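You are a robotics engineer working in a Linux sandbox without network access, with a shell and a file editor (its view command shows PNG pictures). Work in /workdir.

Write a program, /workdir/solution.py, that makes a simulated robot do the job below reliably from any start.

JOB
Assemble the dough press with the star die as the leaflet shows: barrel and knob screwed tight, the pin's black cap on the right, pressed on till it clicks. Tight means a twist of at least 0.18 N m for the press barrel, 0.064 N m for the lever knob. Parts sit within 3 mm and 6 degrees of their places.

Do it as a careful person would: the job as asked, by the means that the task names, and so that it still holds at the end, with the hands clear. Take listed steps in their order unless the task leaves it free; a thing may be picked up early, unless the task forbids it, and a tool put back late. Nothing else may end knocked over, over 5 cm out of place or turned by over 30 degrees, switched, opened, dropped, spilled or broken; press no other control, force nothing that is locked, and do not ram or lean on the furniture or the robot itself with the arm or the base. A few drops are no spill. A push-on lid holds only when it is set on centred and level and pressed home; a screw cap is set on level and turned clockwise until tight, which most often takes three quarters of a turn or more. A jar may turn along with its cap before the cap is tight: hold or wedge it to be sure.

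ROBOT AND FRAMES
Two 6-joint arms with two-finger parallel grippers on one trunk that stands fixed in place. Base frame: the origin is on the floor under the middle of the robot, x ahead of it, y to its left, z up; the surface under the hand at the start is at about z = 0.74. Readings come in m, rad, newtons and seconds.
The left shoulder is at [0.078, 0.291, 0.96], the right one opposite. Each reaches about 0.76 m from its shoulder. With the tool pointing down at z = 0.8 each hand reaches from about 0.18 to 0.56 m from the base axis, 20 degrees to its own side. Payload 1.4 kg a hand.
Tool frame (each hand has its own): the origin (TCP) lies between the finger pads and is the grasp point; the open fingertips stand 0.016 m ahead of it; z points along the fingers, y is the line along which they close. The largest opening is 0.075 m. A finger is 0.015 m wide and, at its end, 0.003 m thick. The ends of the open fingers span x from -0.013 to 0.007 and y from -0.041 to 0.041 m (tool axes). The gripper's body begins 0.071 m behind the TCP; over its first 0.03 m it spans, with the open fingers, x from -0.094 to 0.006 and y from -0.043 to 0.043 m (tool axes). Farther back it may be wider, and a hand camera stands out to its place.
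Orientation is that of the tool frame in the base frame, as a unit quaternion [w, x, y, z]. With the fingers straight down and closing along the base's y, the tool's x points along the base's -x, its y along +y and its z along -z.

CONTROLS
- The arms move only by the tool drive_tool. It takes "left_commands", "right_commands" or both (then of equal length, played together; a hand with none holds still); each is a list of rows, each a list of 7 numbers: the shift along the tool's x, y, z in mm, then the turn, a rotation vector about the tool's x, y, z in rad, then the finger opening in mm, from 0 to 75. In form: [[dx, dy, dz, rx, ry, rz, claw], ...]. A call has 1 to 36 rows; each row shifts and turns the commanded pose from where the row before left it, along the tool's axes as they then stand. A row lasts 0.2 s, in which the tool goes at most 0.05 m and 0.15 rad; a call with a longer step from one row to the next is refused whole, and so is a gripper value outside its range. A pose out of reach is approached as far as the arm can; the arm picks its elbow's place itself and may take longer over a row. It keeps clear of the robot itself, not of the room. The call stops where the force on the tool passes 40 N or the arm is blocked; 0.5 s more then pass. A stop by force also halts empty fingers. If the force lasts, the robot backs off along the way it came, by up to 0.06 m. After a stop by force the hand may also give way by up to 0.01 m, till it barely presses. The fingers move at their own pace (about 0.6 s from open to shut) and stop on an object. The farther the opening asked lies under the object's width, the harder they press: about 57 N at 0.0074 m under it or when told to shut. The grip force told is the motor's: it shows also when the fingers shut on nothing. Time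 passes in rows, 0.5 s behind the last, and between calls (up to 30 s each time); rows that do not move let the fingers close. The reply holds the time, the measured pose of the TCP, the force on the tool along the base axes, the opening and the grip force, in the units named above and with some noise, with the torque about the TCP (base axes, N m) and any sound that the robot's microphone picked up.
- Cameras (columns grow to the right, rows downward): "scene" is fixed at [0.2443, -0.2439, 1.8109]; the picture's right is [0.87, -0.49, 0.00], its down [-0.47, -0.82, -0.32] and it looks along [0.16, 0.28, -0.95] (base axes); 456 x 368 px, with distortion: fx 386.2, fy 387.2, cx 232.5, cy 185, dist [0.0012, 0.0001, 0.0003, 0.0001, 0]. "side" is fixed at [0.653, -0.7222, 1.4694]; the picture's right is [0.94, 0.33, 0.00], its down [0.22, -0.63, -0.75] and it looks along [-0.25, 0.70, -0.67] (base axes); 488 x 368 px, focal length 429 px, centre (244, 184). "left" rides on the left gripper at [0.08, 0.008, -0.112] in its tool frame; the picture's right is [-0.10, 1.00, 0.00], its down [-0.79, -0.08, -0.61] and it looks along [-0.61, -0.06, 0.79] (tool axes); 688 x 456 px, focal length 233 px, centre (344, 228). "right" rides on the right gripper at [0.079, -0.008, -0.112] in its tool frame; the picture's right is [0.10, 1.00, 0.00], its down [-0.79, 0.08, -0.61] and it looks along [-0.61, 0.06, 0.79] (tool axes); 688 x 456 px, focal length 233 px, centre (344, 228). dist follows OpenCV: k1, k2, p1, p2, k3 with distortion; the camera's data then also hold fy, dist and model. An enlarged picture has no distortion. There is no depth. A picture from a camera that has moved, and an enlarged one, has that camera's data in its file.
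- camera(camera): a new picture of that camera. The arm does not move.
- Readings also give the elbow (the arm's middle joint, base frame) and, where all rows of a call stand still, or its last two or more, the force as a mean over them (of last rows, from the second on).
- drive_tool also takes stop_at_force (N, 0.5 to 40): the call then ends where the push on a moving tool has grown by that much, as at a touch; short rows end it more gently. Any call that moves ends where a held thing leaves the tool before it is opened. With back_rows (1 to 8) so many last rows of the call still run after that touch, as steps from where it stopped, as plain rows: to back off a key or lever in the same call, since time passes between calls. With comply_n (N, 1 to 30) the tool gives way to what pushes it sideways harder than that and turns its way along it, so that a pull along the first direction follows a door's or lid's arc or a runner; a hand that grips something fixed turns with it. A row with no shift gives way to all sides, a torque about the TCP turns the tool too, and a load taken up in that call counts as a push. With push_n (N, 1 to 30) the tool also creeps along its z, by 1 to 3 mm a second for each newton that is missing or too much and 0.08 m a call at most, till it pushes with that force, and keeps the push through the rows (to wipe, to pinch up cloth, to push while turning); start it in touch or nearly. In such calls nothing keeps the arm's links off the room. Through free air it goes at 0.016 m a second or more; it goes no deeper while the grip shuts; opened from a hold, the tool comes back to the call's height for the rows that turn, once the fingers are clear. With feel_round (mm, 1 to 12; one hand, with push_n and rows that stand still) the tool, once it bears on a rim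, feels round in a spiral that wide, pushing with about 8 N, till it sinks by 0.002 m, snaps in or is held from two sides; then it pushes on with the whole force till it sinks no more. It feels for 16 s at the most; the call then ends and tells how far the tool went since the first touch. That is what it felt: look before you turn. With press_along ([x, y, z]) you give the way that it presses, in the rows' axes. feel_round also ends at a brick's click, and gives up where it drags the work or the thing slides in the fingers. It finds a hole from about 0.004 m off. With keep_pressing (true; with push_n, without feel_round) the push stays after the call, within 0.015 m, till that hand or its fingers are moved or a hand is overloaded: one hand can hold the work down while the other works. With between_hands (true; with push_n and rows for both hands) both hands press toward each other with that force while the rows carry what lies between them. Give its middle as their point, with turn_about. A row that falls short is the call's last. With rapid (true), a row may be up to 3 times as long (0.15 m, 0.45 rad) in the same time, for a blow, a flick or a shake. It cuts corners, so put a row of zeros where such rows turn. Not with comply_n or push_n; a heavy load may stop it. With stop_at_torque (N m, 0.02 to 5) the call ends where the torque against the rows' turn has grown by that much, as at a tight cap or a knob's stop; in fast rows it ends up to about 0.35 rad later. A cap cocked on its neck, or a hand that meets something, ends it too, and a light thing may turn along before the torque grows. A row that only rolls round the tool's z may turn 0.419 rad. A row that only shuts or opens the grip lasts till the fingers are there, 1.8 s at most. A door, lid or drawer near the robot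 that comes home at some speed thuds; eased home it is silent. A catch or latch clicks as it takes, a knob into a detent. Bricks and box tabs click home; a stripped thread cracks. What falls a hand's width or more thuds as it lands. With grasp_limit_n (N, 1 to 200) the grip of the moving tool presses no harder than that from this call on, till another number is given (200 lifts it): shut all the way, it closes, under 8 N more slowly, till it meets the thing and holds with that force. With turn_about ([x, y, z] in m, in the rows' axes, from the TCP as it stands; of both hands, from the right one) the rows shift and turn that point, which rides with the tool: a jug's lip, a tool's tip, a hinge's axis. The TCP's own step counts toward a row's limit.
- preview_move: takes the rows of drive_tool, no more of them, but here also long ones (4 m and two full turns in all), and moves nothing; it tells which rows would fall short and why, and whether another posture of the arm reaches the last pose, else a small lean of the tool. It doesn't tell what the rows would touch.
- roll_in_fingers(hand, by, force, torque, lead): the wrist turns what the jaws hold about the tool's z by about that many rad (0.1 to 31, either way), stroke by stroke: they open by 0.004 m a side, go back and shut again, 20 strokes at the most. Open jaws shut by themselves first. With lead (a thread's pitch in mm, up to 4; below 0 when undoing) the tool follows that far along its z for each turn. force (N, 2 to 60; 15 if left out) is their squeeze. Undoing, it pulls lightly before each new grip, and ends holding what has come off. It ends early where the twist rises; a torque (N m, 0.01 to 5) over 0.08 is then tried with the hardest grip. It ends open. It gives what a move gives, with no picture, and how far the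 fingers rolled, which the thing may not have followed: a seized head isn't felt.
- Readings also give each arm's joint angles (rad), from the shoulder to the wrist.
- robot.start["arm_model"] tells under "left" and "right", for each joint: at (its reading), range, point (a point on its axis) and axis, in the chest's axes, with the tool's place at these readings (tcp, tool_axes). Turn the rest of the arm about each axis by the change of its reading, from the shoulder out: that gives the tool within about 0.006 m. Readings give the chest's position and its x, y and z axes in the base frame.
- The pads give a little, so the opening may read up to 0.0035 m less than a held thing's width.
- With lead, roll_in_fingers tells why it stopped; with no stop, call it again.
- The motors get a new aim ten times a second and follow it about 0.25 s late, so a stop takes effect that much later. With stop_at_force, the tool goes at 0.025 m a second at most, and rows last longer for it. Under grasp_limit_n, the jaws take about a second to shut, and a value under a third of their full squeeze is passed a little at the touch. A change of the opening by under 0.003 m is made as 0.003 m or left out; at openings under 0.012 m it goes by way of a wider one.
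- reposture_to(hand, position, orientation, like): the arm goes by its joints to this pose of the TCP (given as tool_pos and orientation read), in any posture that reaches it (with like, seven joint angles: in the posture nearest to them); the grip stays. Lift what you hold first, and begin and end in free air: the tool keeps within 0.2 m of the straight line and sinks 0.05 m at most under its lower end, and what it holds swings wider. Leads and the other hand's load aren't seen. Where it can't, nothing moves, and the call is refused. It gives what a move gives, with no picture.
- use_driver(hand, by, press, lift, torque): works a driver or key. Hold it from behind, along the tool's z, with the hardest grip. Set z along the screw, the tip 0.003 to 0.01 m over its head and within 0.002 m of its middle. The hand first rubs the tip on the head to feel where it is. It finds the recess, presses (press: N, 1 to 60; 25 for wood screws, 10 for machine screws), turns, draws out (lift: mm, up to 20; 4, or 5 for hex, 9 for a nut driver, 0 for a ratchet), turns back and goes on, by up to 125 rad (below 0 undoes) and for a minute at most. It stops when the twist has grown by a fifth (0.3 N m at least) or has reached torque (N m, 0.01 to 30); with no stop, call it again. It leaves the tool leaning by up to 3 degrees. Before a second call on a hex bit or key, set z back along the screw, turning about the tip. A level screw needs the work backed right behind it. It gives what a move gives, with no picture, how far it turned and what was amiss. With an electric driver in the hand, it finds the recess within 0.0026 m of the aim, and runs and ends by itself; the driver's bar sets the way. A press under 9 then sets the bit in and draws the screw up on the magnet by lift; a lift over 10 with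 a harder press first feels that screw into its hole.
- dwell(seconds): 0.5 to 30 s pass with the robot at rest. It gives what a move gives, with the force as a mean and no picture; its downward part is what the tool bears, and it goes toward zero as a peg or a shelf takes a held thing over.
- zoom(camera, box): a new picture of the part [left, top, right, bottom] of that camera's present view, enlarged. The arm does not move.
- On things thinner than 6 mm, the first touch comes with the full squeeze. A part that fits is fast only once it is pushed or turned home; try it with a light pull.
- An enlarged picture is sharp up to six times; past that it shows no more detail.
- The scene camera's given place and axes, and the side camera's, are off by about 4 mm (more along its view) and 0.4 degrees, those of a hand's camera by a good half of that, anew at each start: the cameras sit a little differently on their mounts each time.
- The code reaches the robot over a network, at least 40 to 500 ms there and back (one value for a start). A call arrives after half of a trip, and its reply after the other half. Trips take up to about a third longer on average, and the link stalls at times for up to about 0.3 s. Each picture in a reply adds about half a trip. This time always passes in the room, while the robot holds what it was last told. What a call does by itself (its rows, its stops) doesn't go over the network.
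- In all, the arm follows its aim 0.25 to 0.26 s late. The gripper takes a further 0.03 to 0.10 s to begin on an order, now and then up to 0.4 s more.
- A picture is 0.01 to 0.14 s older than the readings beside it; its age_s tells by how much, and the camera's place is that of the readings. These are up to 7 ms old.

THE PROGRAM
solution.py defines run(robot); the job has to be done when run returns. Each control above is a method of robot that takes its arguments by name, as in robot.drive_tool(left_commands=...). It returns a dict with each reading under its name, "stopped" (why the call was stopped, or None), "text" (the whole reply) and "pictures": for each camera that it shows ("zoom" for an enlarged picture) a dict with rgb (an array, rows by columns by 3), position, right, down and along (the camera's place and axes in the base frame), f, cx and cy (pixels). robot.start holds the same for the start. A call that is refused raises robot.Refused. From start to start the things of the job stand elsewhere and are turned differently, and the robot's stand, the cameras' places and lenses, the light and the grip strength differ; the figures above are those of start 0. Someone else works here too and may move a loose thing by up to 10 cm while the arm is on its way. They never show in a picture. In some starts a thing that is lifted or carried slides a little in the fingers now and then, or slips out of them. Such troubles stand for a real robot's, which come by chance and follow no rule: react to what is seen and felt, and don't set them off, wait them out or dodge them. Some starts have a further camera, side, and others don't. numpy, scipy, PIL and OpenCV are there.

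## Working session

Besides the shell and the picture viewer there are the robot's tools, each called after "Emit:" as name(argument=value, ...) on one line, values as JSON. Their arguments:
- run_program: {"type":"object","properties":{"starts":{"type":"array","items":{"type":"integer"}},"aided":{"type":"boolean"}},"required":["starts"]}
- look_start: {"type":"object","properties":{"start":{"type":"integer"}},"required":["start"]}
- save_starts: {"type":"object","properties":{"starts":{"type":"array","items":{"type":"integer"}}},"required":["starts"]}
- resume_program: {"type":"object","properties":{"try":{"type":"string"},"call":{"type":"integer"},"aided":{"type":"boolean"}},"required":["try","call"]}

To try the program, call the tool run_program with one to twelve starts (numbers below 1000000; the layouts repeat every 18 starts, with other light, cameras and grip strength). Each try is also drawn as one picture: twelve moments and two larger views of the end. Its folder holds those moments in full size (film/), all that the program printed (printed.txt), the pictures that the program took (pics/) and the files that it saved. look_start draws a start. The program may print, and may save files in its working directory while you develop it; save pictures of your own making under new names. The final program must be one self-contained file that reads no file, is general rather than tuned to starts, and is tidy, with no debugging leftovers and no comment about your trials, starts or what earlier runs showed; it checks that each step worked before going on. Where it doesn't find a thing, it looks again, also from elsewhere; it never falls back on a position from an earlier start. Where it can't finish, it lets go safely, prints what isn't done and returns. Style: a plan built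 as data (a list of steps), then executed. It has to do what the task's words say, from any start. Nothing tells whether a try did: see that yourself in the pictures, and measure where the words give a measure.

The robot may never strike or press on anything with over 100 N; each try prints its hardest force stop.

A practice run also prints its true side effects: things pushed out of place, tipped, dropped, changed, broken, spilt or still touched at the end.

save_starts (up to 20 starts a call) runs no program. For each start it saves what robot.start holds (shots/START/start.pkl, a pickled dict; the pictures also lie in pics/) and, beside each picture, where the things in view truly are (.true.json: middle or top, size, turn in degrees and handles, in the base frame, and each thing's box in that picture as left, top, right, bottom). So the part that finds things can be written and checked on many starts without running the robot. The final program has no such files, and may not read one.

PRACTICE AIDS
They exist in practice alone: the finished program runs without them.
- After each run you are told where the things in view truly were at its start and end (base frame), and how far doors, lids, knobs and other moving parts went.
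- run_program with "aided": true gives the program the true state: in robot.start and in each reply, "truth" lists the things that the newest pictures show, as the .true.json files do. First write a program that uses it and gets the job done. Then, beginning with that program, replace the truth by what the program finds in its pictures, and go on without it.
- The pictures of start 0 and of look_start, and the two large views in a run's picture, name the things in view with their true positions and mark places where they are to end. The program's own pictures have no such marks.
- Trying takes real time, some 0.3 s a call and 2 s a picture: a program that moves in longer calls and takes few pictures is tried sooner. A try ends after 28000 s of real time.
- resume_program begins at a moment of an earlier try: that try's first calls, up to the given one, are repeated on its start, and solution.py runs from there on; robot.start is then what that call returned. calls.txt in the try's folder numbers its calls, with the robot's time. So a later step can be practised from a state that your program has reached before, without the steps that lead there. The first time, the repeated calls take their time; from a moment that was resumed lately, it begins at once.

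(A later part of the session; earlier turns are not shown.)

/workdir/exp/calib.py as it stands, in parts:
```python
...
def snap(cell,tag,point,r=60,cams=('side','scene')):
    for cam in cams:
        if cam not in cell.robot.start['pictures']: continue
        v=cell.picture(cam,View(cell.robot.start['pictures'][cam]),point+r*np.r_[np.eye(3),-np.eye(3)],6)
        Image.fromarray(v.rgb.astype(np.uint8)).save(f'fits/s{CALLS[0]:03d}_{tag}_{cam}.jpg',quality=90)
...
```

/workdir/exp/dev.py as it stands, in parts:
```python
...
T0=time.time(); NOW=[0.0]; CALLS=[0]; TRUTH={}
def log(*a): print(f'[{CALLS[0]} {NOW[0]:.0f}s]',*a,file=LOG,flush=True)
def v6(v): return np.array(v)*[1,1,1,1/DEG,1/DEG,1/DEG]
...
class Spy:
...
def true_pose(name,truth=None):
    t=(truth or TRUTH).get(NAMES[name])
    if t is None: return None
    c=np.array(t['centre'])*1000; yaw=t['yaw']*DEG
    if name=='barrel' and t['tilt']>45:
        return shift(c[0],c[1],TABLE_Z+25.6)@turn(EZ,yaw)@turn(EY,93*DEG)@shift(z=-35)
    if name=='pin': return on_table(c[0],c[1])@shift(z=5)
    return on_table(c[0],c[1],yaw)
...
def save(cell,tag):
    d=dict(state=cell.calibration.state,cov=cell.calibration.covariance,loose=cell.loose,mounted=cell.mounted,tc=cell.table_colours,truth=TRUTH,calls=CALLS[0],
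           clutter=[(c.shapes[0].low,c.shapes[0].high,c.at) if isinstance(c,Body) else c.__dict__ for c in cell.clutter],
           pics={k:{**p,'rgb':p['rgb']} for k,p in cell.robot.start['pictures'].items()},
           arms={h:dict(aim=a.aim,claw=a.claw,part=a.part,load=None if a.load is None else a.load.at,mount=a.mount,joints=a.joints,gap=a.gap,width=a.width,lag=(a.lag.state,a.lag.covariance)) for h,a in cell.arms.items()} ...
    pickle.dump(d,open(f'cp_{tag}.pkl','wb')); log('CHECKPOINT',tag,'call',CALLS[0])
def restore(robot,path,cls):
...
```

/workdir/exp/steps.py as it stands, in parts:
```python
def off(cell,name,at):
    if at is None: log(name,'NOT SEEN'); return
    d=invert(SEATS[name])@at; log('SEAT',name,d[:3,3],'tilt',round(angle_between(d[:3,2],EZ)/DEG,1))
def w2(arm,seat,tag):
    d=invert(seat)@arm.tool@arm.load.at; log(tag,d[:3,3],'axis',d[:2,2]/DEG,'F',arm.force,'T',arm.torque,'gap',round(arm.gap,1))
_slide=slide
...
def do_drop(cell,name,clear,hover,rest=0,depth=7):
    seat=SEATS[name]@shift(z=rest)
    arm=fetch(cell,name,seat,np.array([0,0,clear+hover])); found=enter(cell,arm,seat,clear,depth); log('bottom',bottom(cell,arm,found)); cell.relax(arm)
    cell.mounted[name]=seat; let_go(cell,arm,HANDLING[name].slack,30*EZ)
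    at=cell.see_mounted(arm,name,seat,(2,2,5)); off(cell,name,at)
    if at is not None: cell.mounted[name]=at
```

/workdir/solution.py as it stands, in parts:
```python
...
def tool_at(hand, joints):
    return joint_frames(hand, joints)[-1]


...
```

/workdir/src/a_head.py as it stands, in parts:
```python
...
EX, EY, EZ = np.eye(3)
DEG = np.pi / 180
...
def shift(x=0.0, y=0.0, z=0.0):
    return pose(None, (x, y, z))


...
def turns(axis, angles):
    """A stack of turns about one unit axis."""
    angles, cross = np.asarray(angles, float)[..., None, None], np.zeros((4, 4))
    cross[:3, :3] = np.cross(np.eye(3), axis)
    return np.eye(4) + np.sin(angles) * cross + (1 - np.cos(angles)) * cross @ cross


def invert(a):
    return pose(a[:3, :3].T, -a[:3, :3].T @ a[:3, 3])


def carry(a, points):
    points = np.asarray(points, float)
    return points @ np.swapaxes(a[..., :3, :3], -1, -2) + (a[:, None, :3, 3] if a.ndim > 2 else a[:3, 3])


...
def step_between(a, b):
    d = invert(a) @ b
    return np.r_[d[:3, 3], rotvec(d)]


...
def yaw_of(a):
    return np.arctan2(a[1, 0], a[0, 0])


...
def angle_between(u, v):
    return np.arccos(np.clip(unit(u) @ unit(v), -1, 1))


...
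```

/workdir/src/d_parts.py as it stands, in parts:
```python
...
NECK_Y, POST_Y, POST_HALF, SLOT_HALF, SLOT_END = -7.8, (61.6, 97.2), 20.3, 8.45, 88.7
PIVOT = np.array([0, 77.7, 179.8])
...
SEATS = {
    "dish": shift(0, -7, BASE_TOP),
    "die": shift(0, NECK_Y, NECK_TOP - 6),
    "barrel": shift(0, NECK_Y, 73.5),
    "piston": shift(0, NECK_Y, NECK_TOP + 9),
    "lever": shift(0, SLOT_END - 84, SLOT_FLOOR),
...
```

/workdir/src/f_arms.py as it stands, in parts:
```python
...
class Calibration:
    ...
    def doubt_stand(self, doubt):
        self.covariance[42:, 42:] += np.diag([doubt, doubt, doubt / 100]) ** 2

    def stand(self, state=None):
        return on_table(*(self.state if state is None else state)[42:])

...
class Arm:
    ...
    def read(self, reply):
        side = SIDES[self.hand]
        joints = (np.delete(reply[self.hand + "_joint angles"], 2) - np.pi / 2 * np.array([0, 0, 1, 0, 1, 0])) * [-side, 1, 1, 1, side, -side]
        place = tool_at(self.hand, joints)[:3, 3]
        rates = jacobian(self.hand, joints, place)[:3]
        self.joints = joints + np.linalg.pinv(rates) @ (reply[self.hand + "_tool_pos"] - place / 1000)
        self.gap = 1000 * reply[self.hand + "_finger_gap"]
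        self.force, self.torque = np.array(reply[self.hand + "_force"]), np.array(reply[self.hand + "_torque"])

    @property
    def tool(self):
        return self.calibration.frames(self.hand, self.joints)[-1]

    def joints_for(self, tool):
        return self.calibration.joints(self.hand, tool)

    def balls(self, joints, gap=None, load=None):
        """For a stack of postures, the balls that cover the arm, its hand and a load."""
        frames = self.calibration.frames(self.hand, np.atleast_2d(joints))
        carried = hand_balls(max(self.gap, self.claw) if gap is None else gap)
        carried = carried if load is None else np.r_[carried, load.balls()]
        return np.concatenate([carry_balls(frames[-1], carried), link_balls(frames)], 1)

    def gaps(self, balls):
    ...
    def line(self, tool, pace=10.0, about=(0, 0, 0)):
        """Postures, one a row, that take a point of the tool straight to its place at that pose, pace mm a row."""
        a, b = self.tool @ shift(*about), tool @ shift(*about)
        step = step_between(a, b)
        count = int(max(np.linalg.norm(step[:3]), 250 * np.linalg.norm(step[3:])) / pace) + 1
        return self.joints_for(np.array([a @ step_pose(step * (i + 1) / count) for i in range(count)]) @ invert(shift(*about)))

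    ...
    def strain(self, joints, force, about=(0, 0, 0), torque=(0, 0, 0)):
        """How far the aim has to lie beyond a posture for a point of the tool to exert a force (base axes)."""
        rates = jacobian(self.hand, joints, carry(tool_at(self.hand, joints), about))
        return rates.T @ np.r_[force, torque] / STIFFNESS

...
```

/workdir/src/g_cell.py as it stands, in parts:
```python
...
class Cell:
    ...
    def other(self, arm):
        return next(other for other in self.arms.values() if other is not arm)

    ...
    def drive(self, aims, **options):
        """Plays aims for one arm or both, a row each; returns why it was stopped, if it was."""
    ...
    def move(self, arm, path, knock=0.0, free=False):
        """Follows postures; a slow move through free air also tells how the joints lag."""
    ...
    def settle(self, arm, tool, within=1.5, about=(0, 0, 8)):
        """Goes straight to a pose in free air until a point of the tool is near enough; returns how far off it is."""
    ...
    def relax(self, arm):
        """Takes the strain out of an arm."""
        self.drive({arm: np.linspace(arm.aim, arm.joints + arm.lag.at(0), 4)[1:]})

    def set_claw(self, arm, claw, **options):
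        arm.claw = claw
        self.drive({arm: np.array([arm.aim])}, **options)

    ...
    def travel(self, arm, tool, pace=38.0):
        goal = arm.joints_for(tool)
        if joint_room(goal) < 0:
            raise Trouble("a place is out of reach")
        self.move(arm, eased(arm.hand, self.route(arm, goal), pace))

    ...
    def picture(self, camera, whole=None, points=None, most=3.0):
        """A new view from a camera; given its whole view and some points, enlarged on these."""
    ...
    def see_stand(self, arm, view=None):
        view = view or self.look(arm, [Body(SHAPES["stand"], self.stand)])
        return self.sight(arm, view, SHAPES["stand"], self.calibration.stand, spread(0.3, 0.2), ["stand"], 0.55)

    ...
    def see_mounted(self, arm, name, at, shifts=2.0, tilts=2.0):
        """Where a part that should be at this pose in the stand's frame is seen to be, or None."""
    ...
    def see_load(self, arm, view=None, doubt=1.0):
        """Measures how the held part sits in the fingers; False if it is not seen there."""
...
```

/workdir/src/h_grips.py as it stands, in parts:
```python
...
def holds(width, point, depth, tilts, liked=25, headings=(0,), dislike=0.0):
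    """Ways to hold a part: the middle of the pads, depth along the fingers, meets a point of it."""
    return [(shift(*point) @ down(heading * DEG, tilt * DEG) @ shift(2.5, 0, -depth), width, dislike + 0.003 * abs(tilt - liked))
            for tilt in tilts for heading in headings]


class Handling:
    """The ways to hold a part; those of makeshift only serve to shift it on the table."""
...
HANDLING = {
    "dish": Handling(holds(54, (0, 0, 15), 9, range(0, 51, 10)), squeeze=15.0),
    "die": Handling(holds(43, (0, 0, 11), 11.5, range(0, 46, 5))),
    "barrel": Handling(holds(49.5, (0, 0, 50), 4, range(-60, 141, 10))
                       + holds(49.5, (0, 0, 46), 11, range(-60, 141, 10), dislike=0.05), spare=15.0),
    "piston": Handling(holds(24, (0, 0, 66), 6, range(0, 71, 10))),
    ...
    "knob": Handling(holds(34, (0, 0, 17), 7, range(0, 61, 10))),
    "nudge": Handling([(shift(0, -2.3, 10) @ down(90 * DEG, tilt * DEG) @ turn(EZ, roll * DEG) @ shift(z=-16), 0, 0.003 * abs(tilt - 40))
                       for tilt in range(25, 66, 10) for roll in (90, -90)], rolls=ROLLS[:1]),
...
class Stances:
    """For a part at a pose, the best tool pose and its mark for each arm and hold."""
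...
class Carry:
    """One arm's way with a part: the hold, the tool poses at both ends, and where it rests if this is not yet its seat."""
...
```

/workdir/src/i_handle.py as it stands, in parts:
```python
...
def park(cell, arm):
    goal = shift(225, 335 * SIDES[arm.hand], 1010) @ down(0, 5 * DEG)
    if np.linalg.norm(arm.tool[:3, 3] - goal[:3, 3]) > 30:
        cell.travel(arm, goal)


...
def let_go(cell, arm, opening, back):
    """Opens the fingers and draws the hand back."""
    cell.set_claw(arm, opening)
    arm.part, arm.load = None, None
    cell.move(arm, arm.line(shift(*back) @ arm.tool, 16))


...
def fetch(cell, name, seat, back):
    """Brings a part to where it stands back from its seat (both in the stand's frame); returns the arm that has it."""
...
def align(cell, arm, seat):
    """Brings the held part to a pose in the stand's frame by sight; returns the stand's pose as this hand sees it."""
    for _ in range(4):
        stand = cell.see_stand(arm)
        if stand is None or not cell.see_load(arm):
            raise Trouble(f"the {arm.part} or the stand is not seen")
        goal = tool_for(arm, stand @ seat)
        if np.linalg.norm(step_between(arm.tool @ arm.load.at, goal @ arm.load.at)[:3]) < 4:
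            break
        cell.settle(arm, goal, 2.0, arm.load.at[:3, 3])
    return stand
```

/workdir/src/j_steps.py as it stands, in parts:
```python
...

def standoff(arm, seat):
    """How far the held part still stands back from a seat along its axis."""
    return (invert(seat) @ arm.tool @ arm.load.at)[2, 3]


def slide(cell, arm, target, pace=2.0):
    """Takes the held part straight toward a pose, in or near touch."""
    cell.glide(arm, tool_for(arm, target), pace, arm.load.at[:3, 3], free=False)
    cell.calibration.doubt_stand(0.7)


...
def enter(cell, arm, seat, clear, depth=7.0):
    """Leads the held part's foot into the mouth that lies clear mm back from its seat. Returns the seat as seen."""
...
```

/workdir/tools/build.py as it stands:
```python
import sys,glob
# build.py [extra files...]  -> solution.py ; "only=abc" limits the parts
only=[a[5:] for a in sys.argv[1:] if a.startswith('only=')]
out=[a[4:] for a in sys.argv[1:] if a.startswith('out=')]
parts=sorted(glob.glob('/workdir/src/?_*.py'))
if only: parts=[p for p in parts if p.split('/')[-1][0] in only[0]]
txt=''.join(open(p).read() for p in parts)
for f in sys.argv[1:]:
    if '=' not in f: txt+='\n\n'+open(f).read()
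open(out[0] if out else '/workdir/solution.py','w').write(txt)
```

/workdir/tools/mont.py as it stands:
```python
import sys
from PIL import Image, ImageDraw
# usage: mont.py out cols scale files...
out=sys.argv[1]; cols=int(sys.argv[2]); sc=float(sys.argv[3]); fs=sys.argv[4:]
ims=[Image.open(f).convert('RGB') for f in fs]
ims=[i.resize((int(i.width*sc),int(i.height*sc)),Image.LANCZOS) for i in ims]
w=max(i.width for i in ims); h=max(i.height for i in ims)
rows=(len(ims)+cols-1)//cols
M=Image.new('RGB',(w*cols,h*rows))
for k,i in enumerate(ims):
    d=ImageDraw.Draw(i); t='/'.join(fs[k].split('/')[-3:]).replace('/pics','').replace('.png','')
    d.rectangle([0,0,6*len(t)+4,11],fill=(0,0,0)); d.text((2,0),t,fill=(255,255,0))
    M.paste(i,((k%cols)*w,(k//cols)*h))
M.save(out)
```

```bash
cd /workdir; cat runs/019_start*/log.txt | grep -v "fit 0"
```

```text
[99 171s] left 135.0 tilt 29.99999999999999 [ 2.95 -2.95 52.21]
[104 180s] SEAT barrel [-0.51  0.65  6.69] tilt 0.5
[104 180s] stand [496.8   87.62] -88.1
[106 184s]   settle 1.2 calls 2
[107 185s] closed ang -0.2 pos [-0.93 -0.55 -1.1 ] tilt [-0.07 -0.  ] F [-0.4  0.3  0.1] T [-0.19 -0.16  0.01] gap 48.4
[108 186s] pressed ang -0.2 pos [-0.28 -1.67 -1.95] tilt [-0.27  0.22] F [ 2.4 -2.3  7. ] T [0.08 0.06 0.04] gap 48.4
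[109 189s] turn 0 ang 44.5 pos [-0.83 -3.07 -2.11] tilt [0.3  0.75] F [ 3.  -1.1  7.7] T [-0.17  0.14  0.05] gap 48.4
[110 191s] turn 1 ang 89.6 pos [-3.   -2.27 -3.07] tilt [0.93 0.72] F [-2.1  0.6  6.9] T [-0.1  -0.11  0.05] gap 48.4
[111 194s] turn 2 ang 135.2 pos [-3.69 -0.98 -3.51] tilt [1.37 0.09] F [-1.7  0.5  6.2] T [-0.06 -0.25  0.02] gap 48.4
[112 195s] relaxed ang 135.6 pos [-1.83 -0.93 -2.01] tilt [ 1.1  -0.06] F [-3.   1.2 -2. ] T [ 0.   -0.15  0.03] gap 48.4
[114 201s] CHECKPOINT s0 call 114
[117 201s] SEAT barrel [-0.75  0.72  5.25] tilt 0.5
[117 201s] stand [495.51  87.41] -88.1
[119 204s]   settle 1.4 calls 2
[120 206s] closed ang 0.3 pos [-0.74  0.07  0.84] tilt [0.13 0.03] F [ 2.2 -0.6  1.1] T [-0.03 -0.04  0.02] gap 48.4
[121 207s] pressed ang 0.3 pos [-1.32 -0.6  -0.41] tilt [-0.04  0.25] F [-1.  -0.2  5.6] T [0.19 0.28 0.  ] gap 48.4
[122 210s] turn 0 ang 44.0 pos [-2.03 -0.61 -0.81] tilt [0.22 0.2 ] F [0.4 0.  6.9] T [-0.23 -0.26  0.07] gap 48.4
[123 212s] turn 1 ang 89.1 pos [-2.66 -0.92 -1.65] tilt [0.59 0.5 ] F [-2.4  0.8  7.2] T [ 0.05 -0.07  0.07] gap 48.4
[124 214s] turn 2 ang 134.8 pos [-3.2  -0.05 -2.03] tilt [ 0.97 -0.01] F [-3.   0.3  5.8] T [ 0.01 -0.07  0.03] gap 48.4
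[125 216s] relaxed ang 134.9 pos [-1.66  0.35 -0.31] tilt [ 0.75 -0.19] F [ 0.6  0.8 -0.6] T [ 0.   -0.16  0.03] gap 48.4
[127 222s] CHECKPOINT s1 call 127
[130 222s] SEAT barrel [-0.53  0.74  4.4 ] tilt 0.5
[130 222s] stand [495.41  87.38] -88.1
[131 224s]   settle 1.1 calls 1
[132 226s] closed ang -0.1 pos [-0.07 -0.04  0.65] tilt [0.13 0.38] F [-4.8  2.1 -0.2] T [-0.2  -0.22 -0.01] gap 48.4
[133 227s] pressed ang -0.2 pos [-1.23 -0.52 -0.59] tilt [0.05 0.63] F [-1.   1.3  5.5] T [-0.06 -0.01 -0.02] gap 48.4
[134 229s] turn 0 ang 43.7 pos [-1.5  -0.36 -0.59] tilt [ 0.25 -0.06] F [0.4 0.5 7.3] T [-0.29 -0.3   0.04] gap 48.4
[135 232s] turn 1 ang 89.6 pos [-1.98 -0.52 -1.58] tilt [0.51 0.37] F [-2.   0.6  7.5] T [-0.05 -0.11  0.02] gap 48.4
[136 234s] turn 2 ang 134.9 pos [-2.71  0.42 -1.84] tilt [ 0.98 -0.09] F [-1.9  0.   8. ] T [-0.1  -0.12  0.08] gap 48.4
[137 235s] relaxed ang 135.1 pos [-1.54  0.52 -0.25] tilt [ 0.81 -0.15] F [-0.9 -0.3  0.9] T [-0.07 -0.33  0.06] gap 48.4
[139 241s] CHECKPOINT s2 call 139
[142 241s] SEAT barrel [-0.5   0.72  3.3 ] tilt 0.5
[142 241s] stand [496.13  86.72] -87.9
[143 243s]   settle 1.2 calls 1
[144 244s] closed ang -0.0 pos [-0.15 -1.27  0.18] tilt [0.2  0.37] F [0.4 0.3 1.1] T [-0.07 -0.15 -0.05] gap 48.4
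[145 246s] pressed ang -0.2 pos [-1.03 -1.66 -0.98] tilt [0.04 0.62] F [ 0.4 -0.6  7.2] T [ 0.03  0.   -0.01] gap 48.4
[146 248s] turn 0 ang 44.2 pos [-2.37 -1.64 -1.44] tilt [0.36 0.25] F [ 0.3 -0.8  8. ] T [-0.1  -0.03  0.05] gap 48.4
[147 250s] turn 1 ang 89.2 pos [-2.87 -2.04 -2.49] tilt [0.78 0.52] F [-1.2  1.   8.5] T [-0.08  0.14  0.07] gap 48.4
[148 253s] turn 2 ang 134.8 pos [-4.1  -0.43 -2.34] tilt [ 1.41 -0.02] F [-2.1  1.4  6.9] T [-0.13 -0.21  0.06] gap 48.4
[149 254s] relaxed ang 135.1 pos [-1.48 -0.68 -0.83] tilt [ 1.17 -0.21] F [-4.1  1.5  0.4] T [ 0.03 -0.27 -0.07] gap 48.4
[151 260s] CHECKPOINT s3 call 151
[154 260s] SEAT barrel [-0.58  0.79  2.06] tilt 0.6
[154 260s] stand [495.9   86.66] -87.9
[155 262s]   settle 1.2 calls 1
[156 263s] closed ang -0.2 pos [-1.33  0.15  0.6 ] tilt [-0.03  0.01] F [ 3.2 -2.9  0.5] T [0.14 0.33 0.06] gap 48.4
[157 264s] pressed ang -0.1 pos [-0.68 -1.28 -1.06] tilt [-0.13  0.37] F [ 0.9 -0.5  6.7] T [0.16 0.24 0.02] gap 48.4
[158 267s] turn 0 ang 44.2 pos [-2.46 -1.62 -1.5 ] tilt [0.36 0.32] F [1.  0.5 8.6] T [-0.27 -0.16  0.1 ] gap 48.4
[159 270s] turn 1 ang 89.2 pos [-3.66 -1.98 -2.35] tilt [0.87 0.57] F [-3.3  2.1  7.3] T [-0.19 -0.22  0.06] gap 48.4
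[160 272s] turn 2 ang 134.5 pos [-4.16 -0.05 -2.65] tilt [ 1.14 -0.11] F [-3.3  0.5  8.1] T [ 0.08 -0.07  0.04] gap 48.4
[161 273s] relaxed ang 134.8 pos [-1.71 -0.56 -1.05] tilt [ 0.97 -0.22] F [-0.4  0.2  1.6] T [ 0.05 -0.13 -0.03] gap 48.4
[163 279s] CHECKPOINT s4 call 163
[166 279s] SEAT barrel [-0.55  0.77  1.04] tilt 0.5
[166 279s] stand [495.68  86.98] -87.9
[169 284s]   settle 0.9 calls 3
[170 285s] closed ang -0.2 pos [-0.55  0.61  3.47] tilt [-0.02  0.03] F [-1.2  0.8  0.4] T [-0.07 -0.18 -0.02] gap 48.4
[171 286s] pressed ang -0.1 pos [ 0.17 -0.51  2.73] tilt [-0.08  0.25] F [0.7 0.2 5.9] T [-0.05 -0.12 -0.06] gap 48.4
[172 289s] turn 0 ang 43.0 pos [-1.44  0.48  1.81] tilt [ 0.15 -0.41] F [ 0.5 -0.4  8.8] T [ 0.   -0.14  0.36] gap 48.4
[173 291s] STOP drive_tool stopped in row 3 (left hand): the torque grew by the amount asked; the commanded pose is now the measured one
[173 291s] turn 1 ang 53.5 pos [0.01 2.69 2.15] tilt [-0.59 -0.8 ] F [-0.5 -0.9  1.6] T [-0.02  0.04 -0.1 ] gap 48.8
[174 292s] relaxed ang 53.5 pos [0.21 2.57 2.05] tilt [-0.6  -0.78] F [-0.3  0.5  0.8] T [-0.06  0.01 -0.1 ] gap 48.8
[176 296s] CHECKPOINT s5 call 176
[179 296s] SEAT barrel [-0.53  0.81  0.64] tilt 0.4
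[179 296s] stand [495.91  85.97] -87.7
[179 296s] real 304.7737081050873
```

```bash
cd /workdir; python3 - <<'EOF'
p='src/d_parts.py'; s=open(p).read()
s=s.replace('shift(0, NECK_Y, 73.5)','shift(0, NECK_Y, 74.2)')
open(p,'w').write(s)
p='src/j_steps.py'; s=open(p).read()
s=s.replace('''def standoff(arm, seat):
    """How far the held part still stands back from a seat along its axis."""
    return (invert(seat) @ arm.tool @ arm.load.at)[2, 3]
''','''def standoff(arm, seat):
    """How far the held part still stands back from a seat along its axis."""
    return carry(invert(seat) @ arm.tool, arm.tip)[2]
''').replace('arm.load.at[:3, 3]','arm.tip')
open(p,'w').write(s)
p='src/i_handle.py'; s=open(p).read()
s=s.replace('arm.load.at[:3, 3]','arm.tip').replace("np.linalg.norm(step_between(arm.tool @ arm.load.at, goal @ arm.load.at)[:3]) < 4","np.linalg.norm(carry(arm.tool - goal, arm.tip)) < 4")
open(p,'w').write(s)
p='src/f_arms.py'; s=open(p).read()
s=s.replace('''    def joints_for(self, tool):
        return self.calibration''','''    @property
    def tip(self):
        """The point of the held part that goes in first, in the tool frame."""
        return carry(self.load.at, (0, 72 if self.part == "lever" else 0, 0))

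    def joints_for(self, tool):
        return self.calibration''')
open(p,'w').write(s)
p='src/h_grips.py'; s=open(p).read()
s=s.replace('''Handling(holds(54, (0, 0, 15), 9, range(0, 51, 10)), squeeze=15.0)''','''Handling(holds(54, (0, 0, 14), 6, range(0, 51, 10)) + holds(54, (0, 0, 15), 9, range(0, 51, 10), dislike=0.08), squeeze=25.0)''')
open(p,'w').write(s)
p='exp/steps.py'; s=open(p).read()
s=s.replace("d=invert(seat)@arm.tool@arm.load.at; log(tag,d[:3,3],'axis',d[:2,2]/DEG,","d=invert(seat)@arm.tool@arm.load.at; log(tag,carry(d,carry(invert(arm.load.at),arm.tip))-carry(invert(arm.load.at),arm.tip),'axis',d[:2,2]/DEG,'yaw',round(yaw_of(d)/DEG,1),")
s+='''
_pick=pick
def pick(cell,c):
    r=_pick(cell,c)
    if not r:
        log('pick failed',c.name); park(cell,c.arm); cell.picture('scene'); cell.loose[c.name]=true_pose(c.name)
    return r
def do_lever(cell):
    seat=SEATS['lever']; short=seat@shift(y=-4)
    arm=fetch(cell,'lever',short,np.array([0,0,45.])); found=enter(cell,arm,short,25,9)
    slide(cell,arm,found@shift(z=8),3); s=cell.see_stand(arm); found=(found if s is None else s@short); slide(cell,arm,found@shift(z=0.5))
    snap(cell,'lever',carry(cell.stand,PIVOT),50)
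    for _ in range(2): slide(cell,arm,found@shift(0,5.5,0))
    cell.relax(arm); cell.mounted['lever']=seat; let_go(cell,arm,HANDLING['lever'].slack,30*EZ)
    at=cell.see_mounted(arm,'lever',seat,(1,4,1),1); off(cell,'lever',at); snap(cell,'lever',carry(cell.stand,PIVOT),50)
def do_pin(cell):
    seat=SEATS['pin']
    arm=fetch(cell,'pin',shift(-3)@seat,np.array([-66,0,0])); save(cell,'pinheld'); found=enter(cell,arm,seat,54.8,8)
    snap(cell,'pin',carry(cell.stand,PIVOT),50)
    for z in (38,28,18,8,0):
        slide(cell,arm,found@shift(z=z)); s=cell.see_stand(arm); cell.see_load(arm)
        if s is not None: w2(arm,s@seat,'seen'); log('stand',v6(step_between(cell.stand,s)))
    snap(cell,'pin',carry(cell.stand,PIVOT),50)
    return arm
'''
open(p,'w').write(s)
EOF
cat > exp/e8.py <<'EOF'
def run(robot):
    robot=Spy(robot); cell=restore(robot,'/workdir/runs/019_start7/cp_s5.pkl',Cell)
    cell.mounted['barrel']=SEATS['barrel']; arm=cell.arms['left']; cell.move(arm,arm.line(shift(z=30)@arm.tool))
    do_drop(cell,'piston',51,18,depth=8); save(cell,'piston')
    do_lever(cell); save(cell,'lever')
    do_pin(cell); save(cell,'pin')
    log('real',time.time()-T0)
EOF
python3 tools/build.py exp/dev.py exp/calib.py exp/steps.py exp/e8.py
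```

```text
(no output)
```

Emit:
resume_program(try="019_start7", call=176, aided=true)

```text
start 7: the program ran to its end; ended at 448 s after 117 calls; force stops 0; side effects: press pin is still touched; picture: runs/020_start7/film.png
truly, at the start (base frame, m): press stand middle [0.496, 0.088, 0.837], turned -88.0 degrees; catch dish middle [0.326, 0.316, 0.751], turned -92.0 degrees; star die middle [0.31, -0.022, 0.747], turned 122.0 degrees; press piston middle [0.44, -0.127, 0.777], turned 175.0 degrees; press lever middle [0.445, 0.376, 0.756], turned 55.0 degrees; pivot pin middle [0.544, 0.265, 0.78], turned 51.0 degrees; press barrel middle [0.528, -0.046, 0.775], turned 87.0 degrees; pin cap middle [0.443, -0.027, 0.749], turned -164.0 degrees; lever knob middle [0.382, -0.013, 0.757], turned 116.0 degrees; salt dough tub middle [0.358, -0.33, 0.771], turned -78.0 degrees; brown carton left bottom flap middle [0.323, -0.515, 0.748], turned to 0.0 degrees (shut 90.0, open 0.0); brown carton front bottom flap middle [0.319, -0.545, 0.742], turned to 0.0 degrees (shut 90.0, open 0.0); brown carton left wall middle [0.403, -0.515, 0.748], turned to 2.0 degrees (shut 90.0, open 0.0); play colour box middle [0.483, -0.325, 0.765], turned -97.0 degrees; brown carton left top flap middle [0.483, -0.515, 0.748], turned to 0.0 degrees (shut 90.0, open 0.0); pin block middle [0.544, 0.265, 0.762], turned -129.0 degrees
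truly, at the end (base frame, m): press stand middle [0.499, 0.081, 0.841], turned -90.0 degrees; catch dish middle [0.491, 0.089, 0.776], turned -117.0 degrees; press piston middle [0.491, 0.079, 0.875], turned -168.0 degrees; press lever middle [0.505, 0.073, 0.929], turned -90.0 degrees; pivot pin middle [0.576, 0.098, 0.924], turned -177.0 degrees; press barrel middle [0.491, 0.08, 0.854], turned 101.0 degrees; pin cap middle [0.443, -0.027, 0.749], turned -164.0 degrees; lever knob middle [0.382, -0.013, 0.757], turned 116.0 degrees; pin block middle [0.544, 0.265, 0.762], turned -129.0 degrees; dough press leaflet middle [0.759, 0.044, 0.873], turned -83.0 degrees; salt dough tub middle [0.358, -0.33, 0.771], turned -78.0 degrees; brown carton left bottom flap middle [0.323, -0.515, 0.748], turned to 0.0 degrees (shut 90.0, open 0.0); brown carton front bottom flap middle [0.319, -0.545, 0.742], turned to 0.0 degrees (shut 90.0, open 0.0); play colour box middle [0.483, -0.325, 0.765], turned -97.0 degrees; noodle die middle [0.328, -0.1, 0.747], turned 90.0 degrees; brown carton left wall middle [0.403, -0.515, 0.748], turned to 2.0 degrees (shut 90.0, open 0.0)
truly, parts that move: brown carton left bottom flap turns from 90 (shut) to 0 (open) degrees: 0 at the start, 0 to 0 on the way, 0 at the end; brown carton front bottom flap turns from 90 (shut) to 0 (open) degrees: 0 at the start, 0 to 0 on the way, 0 at the end; brown carton left wall turns from 90 (shut) to 0 (open) degrees: 2 at the start, 2 to 2 on the way, 2 at the end; brown carton left top flap turns from 90 (shut) to 0 (open) degrees: 0 at the start, 0 to 0 on the way, 0 at the end; door lever turns from 0 (shut) to 40 (open) degrees: -0 at the start, -0 to -0 on the way, -0 at the end
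```

```bash
cd /workdir; cat runs/020_start*/log.txt | cut -c1-170
```

```text
[179 302s]    fit 001_piston sup 0.96 cov 0.90 n 286 f 534 moved [ 2.4  2.7  0.9  0.1 -0.1  0. ] sd [0.1 0.2 0.2 0.2 0.1 5. ]
[183 308s]   settle 1.3 calls 4
[186 312s]    fit 002_piston sup 0.78 cov 0.88 n 352 f 621 moved [ 0.6  0.4  1.8  0.2 -0.2 -0. ] sd [0.1 0.1 0.1 0.2 0.2 0.7]
[188 315s]    fit 003_stand sup 0.89 cov 0.96 n 479 f 489 moved [ 0.6  0.4  0.7  0.1 -0.2  1. ] sd [0.2 0.3 0.2 0.1 0.1 0.1]
[189 315s]    fit 004_piston sup 0.60 cov 0.90 n 356 f 621 moved [ 0.3 -0.6  0.2 -0.1  0.1  0. ] sd [0.1 0.1 0.2 0.3 0.3 0.7]
[192 320s]   settle 1.6 calls 3
[193 320s]    fit 005_stand sup 0.90 cov 0.97 n 489 f 459 moved [-0.1  0.4  0.1  0.  -0.2  0.1] sd [0.1 0.2 0.2 0.1 0.1 0.1]
[194 320s]    fit 006_piston sup 0.57 cov 0.90 n 352 f 617 moved [ 0. -0.  0. -0. -0. -0.] sd [0.1 0.1 0.2 0.3 0.3 0.7]
[195 323s]   slide-target [ 0.49 -1.42 -2.68] axis [0.25 0.31] yaw -76.1 F [0.4 0.  0.1] T [0.02 0.02 0.  ] gap 23.0
[196 327s]   slide-target [0.23 0.71 2.29] axis [0.12 0.03] yaw -76.0 F [-2.9  1.4  3.9] T [0.07 0.14 0.  ] gap 23.0
[196 327s] bottom -0.7088476324460373
[200 330s]    fit 007_stand sup 0.91 cov 0.93 n 449 f 424 moved [ 0.3 -0.5  0.1  0.1 -0.1  0. ] sd [0.2 0.3 0.3 0.1 0.1 0.1]
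[201 330s]    fit 008_piston sup 0.47 cov 0.84 n 150 f 527 moved [-0.1  0.4  0.8 -0.1  0.1  0. ] sd [0.6 0.8 0.5 0.5 0.5 2. ]
[201 330s] SEAT piston [-0.09  0.42  0.81] tilt 0.2
[201 330s] CHECKPOINT piston call 201
[203 336s]    fit 009_lever sup 0.97 cov 0.96 n 218 f 396 moved [ 2.4 -0.8 -0.5  0.1 -0.1 -0.1] sd [0.1 0.2 0.4 0.2 0.2 0.1]
[205 340s]   settle 0.2 calls 2
[208 343s]    fit 010_lever sup 0.93 cov 0.95 n 210 f 360 moved [-0.4  0.1  0.1  0.3  0.7  0.1] sd [0.1 0.2 0.4 0.3 0.3 0.1]
[210 347s]    fit 011_lever sup 0.95 cov 0.97 n 165 f 363 moved [ 0.1 -0.1 -0.5 -0.3 -0.8  0. ] sd [0.2 0.2 0.4 0.2 0.4 0.1]
[214 353s]   settle 1.3 calls 4
[218 357s]    fit 012_lever sup 0.98 cov 0.96 n 223 f 392 moved [ 0.7  0.9 -0.1  0.1 -0.  -0.1] sd [0.1 0.2 0.4 0.2 0.2 0.1]
[220 364s]    fit 013_lever sup 0.94 cov 0.95 n 466 f 457 moved [-0.1  0.  -0.   0.2 -0.1 -0.2] sd [0.1 0.3 0.3 0.1 0.2 0. ]
[222 368s]   settle 1.1 calls 2
[225 371s]    fit 014_lever sup 0.75 cov 0.80 n 425 f 596 moved [ 0.6  0.3 -0.1  0.2 -0.8 -0.1] sd [0.1 0.2 0.1 0.1 0.1 0. ]
[227 377s]    fit 015_stand sup 0.96 cov 0.95 n 244 f 428 moved [-1.7  1.  -0.1 -0.1  0.   0.1] sd [0.1 0.4 0.4 0.2 0.1 0.1]
[228 377s]    fit 016_lever sup 0.81 cov 0.91 n 442 f 581 moved [-0.7 -0.8 -0.  -0.   0.8  0.2] sd [0.1 0.2 0.1 0.1 0.2 0. ]
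[231 382s]   settle 1.3 calls 3
[232 382s]    fit 017_stand sup 0.97 cov 0.94 n 239 f 412 moved [ 0.2  0.6  0.9 -0.  -0.1 -0.1] sd [0.1 0.4 0.4 0.2 0.1 0.1]
[233 382s]    fit 018_lever sup 0.77 cov 0.91 n 440 f 577 moved [-0.1  0.2 -0.2  0.1  0.2 -0. ] sd [0.1 0.2 0.1 0.1 0.2 0. ]
[234 385s]   slide-target [-0.44 -1.03 -0.98] axis [0.05 0.23] yaw -0.0 F [ 0.  -1.3 -1. ] T [ 0.03  0.02 -0.02] gap 15.6
[235 387s]   slide-target [ 0.29 -0.86 -3.18] axis [0.26 0.53] yaw -0.1 F [ 1.4 -0.6  0.2] T [-0.02  0.04  0.01] gap 15.6
[236 387s]    fit 019_stand sup 0.99 cov 0.94 n 230 f 379 moved [ 0.5 -0.3 -0.2 -0.1  0.  -0.1] sd [0.1 0.4 0.3 0.2 0.1 0.1]
[237 389s]   slide-target [ 0.58 -0.56 -0.06] axis [-0.05  0.13] yaw -0.1 F [ 1.2 -0.3 -0.1] T [-0.01  0.03 -0.01] gap 15.6
[240 391s]   slide-target [-1.42 -0.74 -0.63] axis [ 0.24 -0.05] yaw -0.1 F [-0.8 -0.3 -0.4] T [ 0.02  0.   -0.03] gap 15.6
[241 392s]   slide-target [-0.9   0.15 -0.63] axis [0.14 0.12] yaw 0.2 F [-0.1 -0.9  0.3] T [ 0.03 -0.06  0.01] gap 15.6
[245 396s]    fit 020_stand sup 0.97 cov 0.91 n 340 f 414 moved [-0.3 -0.4  0.6 -0.   0.1 -0. ] sd [0.1 0.3 0.3 0.2 0.1 0.1]
[246 396s]    fit 021_lever sup 0.95 cov 0.93 n 443 f 459 moved [ 0.2  1.8 -2.3  0.4  0.2  0.2] sd [0.1 0.2 0.2 0.1 0.2 0. ]
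[246 396s] SEAT lever [ 0.18  1.85 -2.34] tilt 0.5
[248 396s] CHECKPOINT lever call 248
[250 399s]    fit 022_pin sup 0.85 cov 0.89 n 160 f 699 moved [ 1.1  0.5 -0.3  0.   0.   0. ] sd [0.5 0.2 0.4 0.2 0.2 5. ]
[253 404s]   settle 1.3 calls 3
[256 409s]    fit 023_pin sup 0.69 cov 0.61 n 308 f 857 moved [-0.2 -0.3  1.2 -0.2  0.3 -0. ] sd [0.2 0.1 0.2 0.1 0.2 0.7]
[257 414s] CHECKPOINT pinheld call 257
[258 414s]    fit 024_stand sup 0.94 cov 0.95 n 710 f 512 moved [ 1.  -0.4  1.6  0.1 -0.  -0.1] sd [0.1 0.1 0.2 0.1 0.1 0.1]
[259 414s]    fit 025_pin sup 0.91 cov 0.70 n 308 f 850 moved [ 0.1 -0.1  0.9 -0.  -0.1 -0. ] sd [0.2 0.1 0.2 0.1 0.2 0.7]
[263 421s]   settle 2.7 calls 4
[264 421s]    fit 026_stand sup 0.94 cov 0.96 n 692 f 518 moved [ 2.1 -1.4  0.3  0.1  0.1 -0.3] sd [0.1 0.1 0.2 0.1 0.1 0.1]
[265 421s]    fit 027_pin sup 0.89 cov 0.70 n 304 f 848 moved [ 0.1 -0.2  0.3  0.  -0.1 -0. ] sd [0.2 0.1 0.2 0.1 0.2 0.7]
[266 423s]   settle 1.3 calls 1
[267 423s]    fit 028_stand sup 0.94 cov 0.96 n 700 f 534 moved [ 1.  -0.9  0.   0.1  0.1 -0.2] sd [0.1 0.1 0.2 0.1 0.1 0.1]
[268 423s]    fit 029_pin sup 0.87 cov 0.70 n 307 f 850 moved [-0.1 -0.1  0.2  0.   0.  -0. ] sd [0.2 0.1 0.2 0.1 0.2 0.7]
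[269 426s]   slide-target [-0.43  0.49  5.82] axis [ 0.07 -0.45] yaw 163.4 F [0.7 2.1 0.2] T [-0.03  0.02 -0.1 ] gap 20.7
[270 428s]   slide-target [-0.65  0.78  5.68] axis [ 0.   -0.42] yaw 163.3 F [-2.6  2.3  1.1] T [-0.01  0.01 -0.09] gap 20.7
[272 429s]    fit 030_stand sup 0.94 cov 0.95 n 697 f 524 moved [-1.2  0.6 -0.1  0.   0.1  0.1] sd [0.1 0.1 0.2 0.1 0.1 0.1]
[273 429s]    fit 031_pin sup 0.86 cov 0.69 n 308 f 850 moved [-0.   0.1 -0.   0.1  0.1  0. ] sd [0.2 0.1 0.2 0.1 0.2 0.7]
[274 432s]   slide-target [-0.04 -0.81  3.23] axis [-0.05 -0.45] yaw 163.1 F [-0.3  0.9 -0.2] T [ 0.02  0.   -0.08] gap 20.7
[277 435s]   slide-target [1.35 3.04 6.18] axis [-0.27 -0.6 ] yaw 162.6 F [-4.   1.4 -0.5] T [-0.02  0.02 -0.06] gap 20.7
[278 435s]    fit 032_stand sup 0.67 cov 0.95 n 695 f 534 moved [-2.1  1.9  0.8  0.1  1.3 -3.5] sd [0.2 0.1 0.3 0.1 0.1 0.1]
[279 435s]    fit 033_pin sup 0.88 cov 0.71 n 270 f 850 moved [ 0.2  0.   0.6 -0.1  0.1  0. ] sd [0.7 0.1 0.2 0.1 0.4 0.7]
[279 435s] seen [-0.19  0.88 51.19] axis [-1.53 -4.19] yaw 162.6 F [-4.   1.4 -0.5] T [-0.02  0.02 -0.06] gap 20.7
[279 435s] stand [-0.65  0.55  0.65  0.07  1.11 -0.6 ]
[280 438s]   slide-target [-0.65  2.55  3.28] axis [ 0.3  -0.64] yaw 161.8 F [0.3 0.2 0.3] T [0.   0.   0.04] gap 20.7
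[281 438s]    fit 034_stand sup 0.94 cov 0.95 n 664 f 511 moved [-1.8  1.1  0.1  0.1 -0.1 -1. ] sd [0.1 0.1 0.2 0.1 0.1 0.1]
[282 438s]    fit 035_pin sup 0.82 cov 0.66 n 233 f 850 moved [-0.3 -0.   0.1 -0.1  0.   0. ] sd [0.8 0.1 0.2 0.2 0.4 0.7]
[282 438s] seen [-0.53  0.82 33.42] axis [ 0.42 -4.68] yaw 161.9 F [0.3 0.2 0.3] T [0.   0.   0.04] gap 20.7
[282 438s] stand [-0.71  0.41  0.06  0.09 -0.11 -0.26]
[283 441s]   slide-target [-0.42  2.27  4.07] axis [-0.61 -0.45] yaw 161.0 F [-0.9  2.2 -0.4] T [ 0.01 -0.01 -0.07] gap 20.7
[284 441s]    fit 036_stand sup 0.94 cov 0.95 n 620 f 493 moved [-0.7 -0.  -0.4 -0.  -0.  -0.3] sd [0.1 0.1 0.2 0.1 0.1 0.1]
[285 441s]    fit 037_pin sup 0.85 cov 0.70 n 208 f 848 moved [ 0.1  0.  -0.1  0.1  0.  -0. ] sd [0.8 0.2 0.2 0.2 0.4 0.7]
[285 441s] seen [-0.09  1.29 24.38] axis [-0.53 -4.37] yaw 161.0 F [-0.9  2.2 -0.4] T [ 0.01 -0.01 -0.07] gap 20.7
[285 441s] stand [-0.28 -0.   -0.31 -0.02 -0.02 -0.07]
[286 444s]   slide-target [1.46 2.1  8.64] axis [-0.22 -0.67] yaw 160.2 F [-0.8  2.4  0. ] T [ 0.05  0.01 -0.18] gap 20.7
[287 444s]    fit 038_stand sup 0.93 cov 0.95 n 608 f 485 moved [ 0.3 -0.1  1.7  0.   1.5 -0.1] sd [0.1 0.1 0.2 0.1 0.1 0.1]
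[288 444s]    fit 039_pin sup 0.83 cov 0.69 n 196 f 850 moved [-0.3  0.   0.8 -0.1  0.1  0. ] sd [0.8 0.2 0.2 0.2 0.4 0.7]
[288 444s] seen [ 0.23  1.64 24.43] axis [-1.75 -4.7 ] yaw 160.2 F [-0.8  2.4  0. ] T [ 0.05  0.01 -0.18] gap 20.7
[288 444s] stand [ 0.1  -0.02  1.38  0.03  1.34 -0.03]
[289 447s]   slide-target [4.93 1.25 5.05] axis [-0.5   0.03] yaw 159.1 F [-2.9  2.1  0. ] T [ 0.08  0.01 -0.21] gap 20.7
[290 447s]    fit 040_stand sup 0.41 cov 0.90 n 542 f 472 moved [ 2.5 -1.3 -1.1  0.3  0.3  0. ] sd [0.2 0.2 0.4 0.1 0.2 0.1]
[291 447s]    fit 041_pin sup 0.74 cov 0.68 n 162 f 848 moved [-0.2  0.   0.1  0.  -0.   0. ] sd [0.9 0.4 0.3 0.3 0.4 0.7]
[293 447s] CHECKPOINT pin call 293
[293 447s] real 553.1540977954865
```

```bash
cd /workdir; python3 tools/mont.py view/a.png 4 0.9 runs/020_start7/fits/s*.jpg; python3 tools/mont.py view/b.png 3 0.8 runs/020_start7/fits/0{21,28,29,32,38,40}*.jpg
```

```text
(no output)
```

View /workdir/view/a.png

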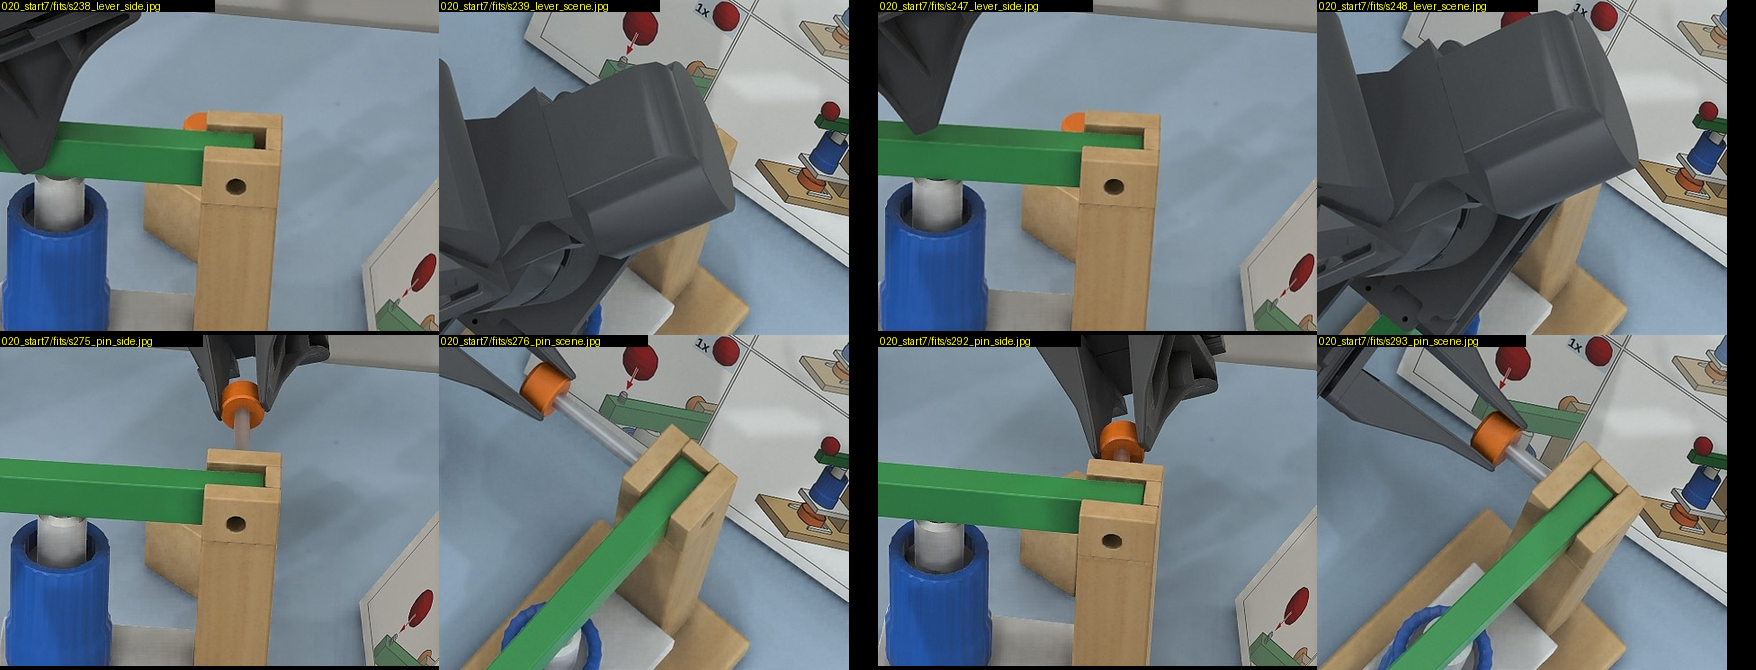

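View /workdir/view/b.png

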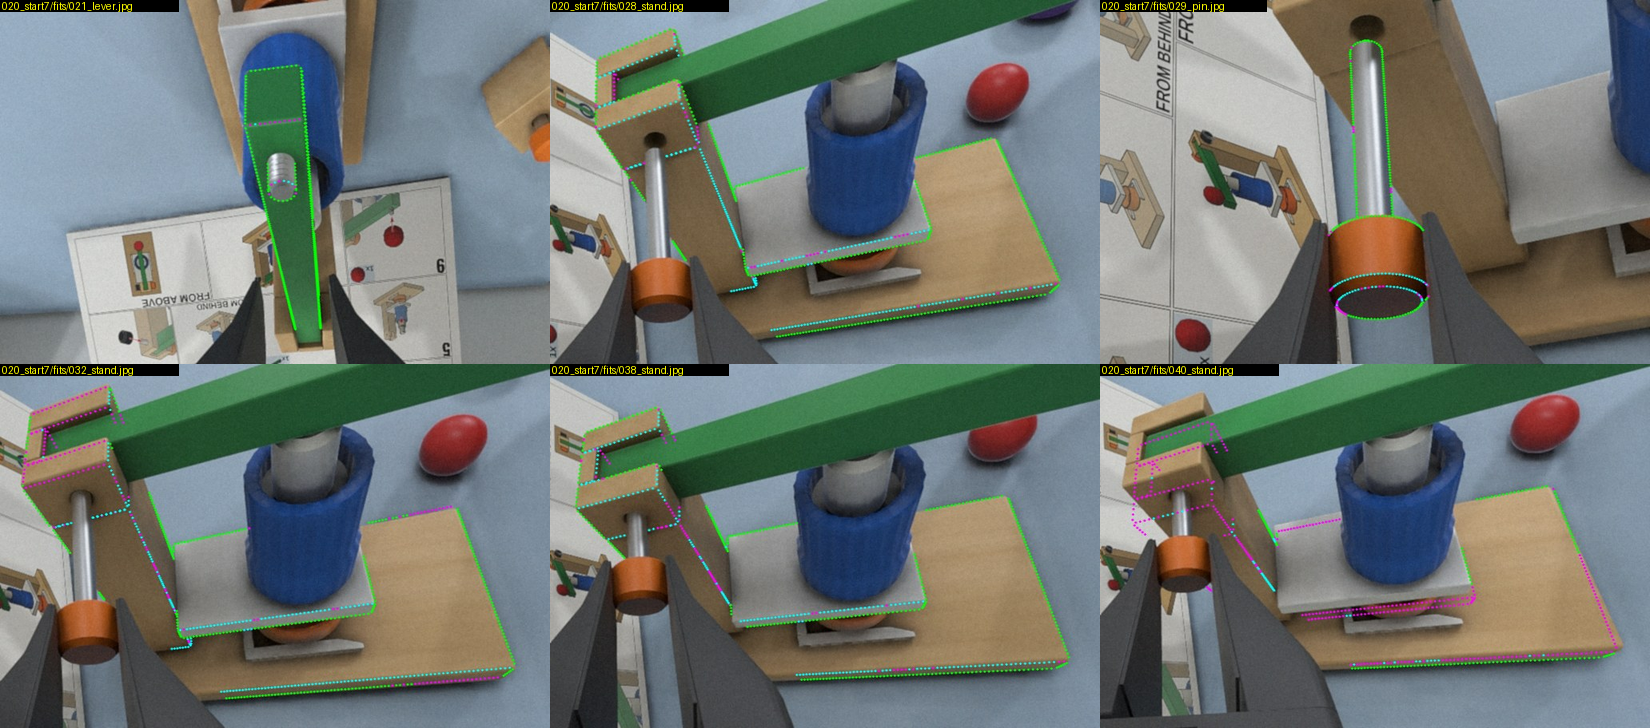

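```bash
cd /workdir; python3 - <<'EOF'
p='src/h_grips.py'; s=open(p).read()
s=s.replace('''    "nudge": Handling(''','''    "post": Handling([way for z in (110, 130) for way in
                      holds(35.6, (0, 79.4, z), 3, range(10, 81, 10), liked=55, headings=(0, 180))],
                     squeeze=40.0, spare=22.0, rolls=turns(EZ, [0])),
    "nudge": Handling(''')
open(p,'w').write(s)
p='exp/steps.py'; s=open(p).read()
s+='''
def hold_post(cell,arm,side):
    H=HANDLING['post']; back=np.array([side*35.,0,25])
    st=Stances(cell,'post',cell.stand,cell.stand[:3,:3]@back,H.wide)
    mask=np.array([a is arm for a in cell.arms.values()])[:,None]*((invert(cell.stand)@st.tools)[...,0,2]*side<0)
    plan=Carry(cell,'post',st,st,st.marks*mask); log('post',plan.mark,st.marks.round(2))
    rel=invert(cell.stand)@plan.end; arm.claw=H.wide
    cell.travel(arm,cell.stand@shift(*back)@rel); s=cell.see_stand(arm); s=cell.stand if s is None else s
    cell.settle(arm,s@rel); cell.set_claw(arm,0,grasp_limit_n=H.squeeze); log('post gap',arm.gap,arm.force,arm.joints)
    arm.base=arm.joints; cell.calibration.doubt_stand(2); return s@shift(*back)@rel
def lean(cell,arm,force,about=(0,0,0),base=None):
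    base=arm.joints if base is None else base
    st=arm.strain(base,force,about); return np.linspace(arm.aim,base+st+arm.lag.at(np.sign(st)*(np.abs(st)>0.004)*0.5),4)[1:]
'''
open(p,'w').write(s)
EOF
cat > exp/e8.py <<'EOF'
def run(robot):
    robot=Spy(robot); cell=restore(robot,'/workdir/runs/020_start7/cp_pinheld.pkl',Cell)
    cell.mounted['lever']=SEATS['lever']; seat=SEATS['pin']
    arm=cell.arms['left']; other=cell.arms['right']; log('tilt',angle_between(arm.load.at[:3,2],-EZ)/DEG,arm.joints)
    away=hold_post(cell,other,1)
    cell.drive({other:lean(cell,other,-8*EZ,base=other.base)}); log('leaning',other.force,other.tool[:3,3]-tool_at('right',other.base)[:3,3]*0)
    save(cell,'held')
    found=align(cell,arm,seat@shift(z=61))@seat
    for k in range(14):
        so=standoff(arm,found); slide(cell,arm,found@shift(z=max(so-(12 if k==0 else 10),-3)))
        s=cell.see_stand(arm); cell.see_load(arm)
        if s is not None: found=s@seat; w2(arm,found,'seen'); log('   stand',s[:2,3],yaw_of(s)/DEG,'tilt',s[:2,2]/DEG,'other F',other.force)
        if standoff(arm,found)<1.5: break
    snap(cell,'pin',carry(cell.stand,PIVOT),50)
    cell.relax(arm); cell.relax(other); cell.set_claw(other,HANDLING['post'].wide); cell.move(other,other.line(away))
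    save(cell,'pin')
    log('real',time.time()-T0)
EOF
python3 tools/build.py exp/dev.py exp/calib.py exp/steps.py exp/e8.py
```

```text
(no output)
```

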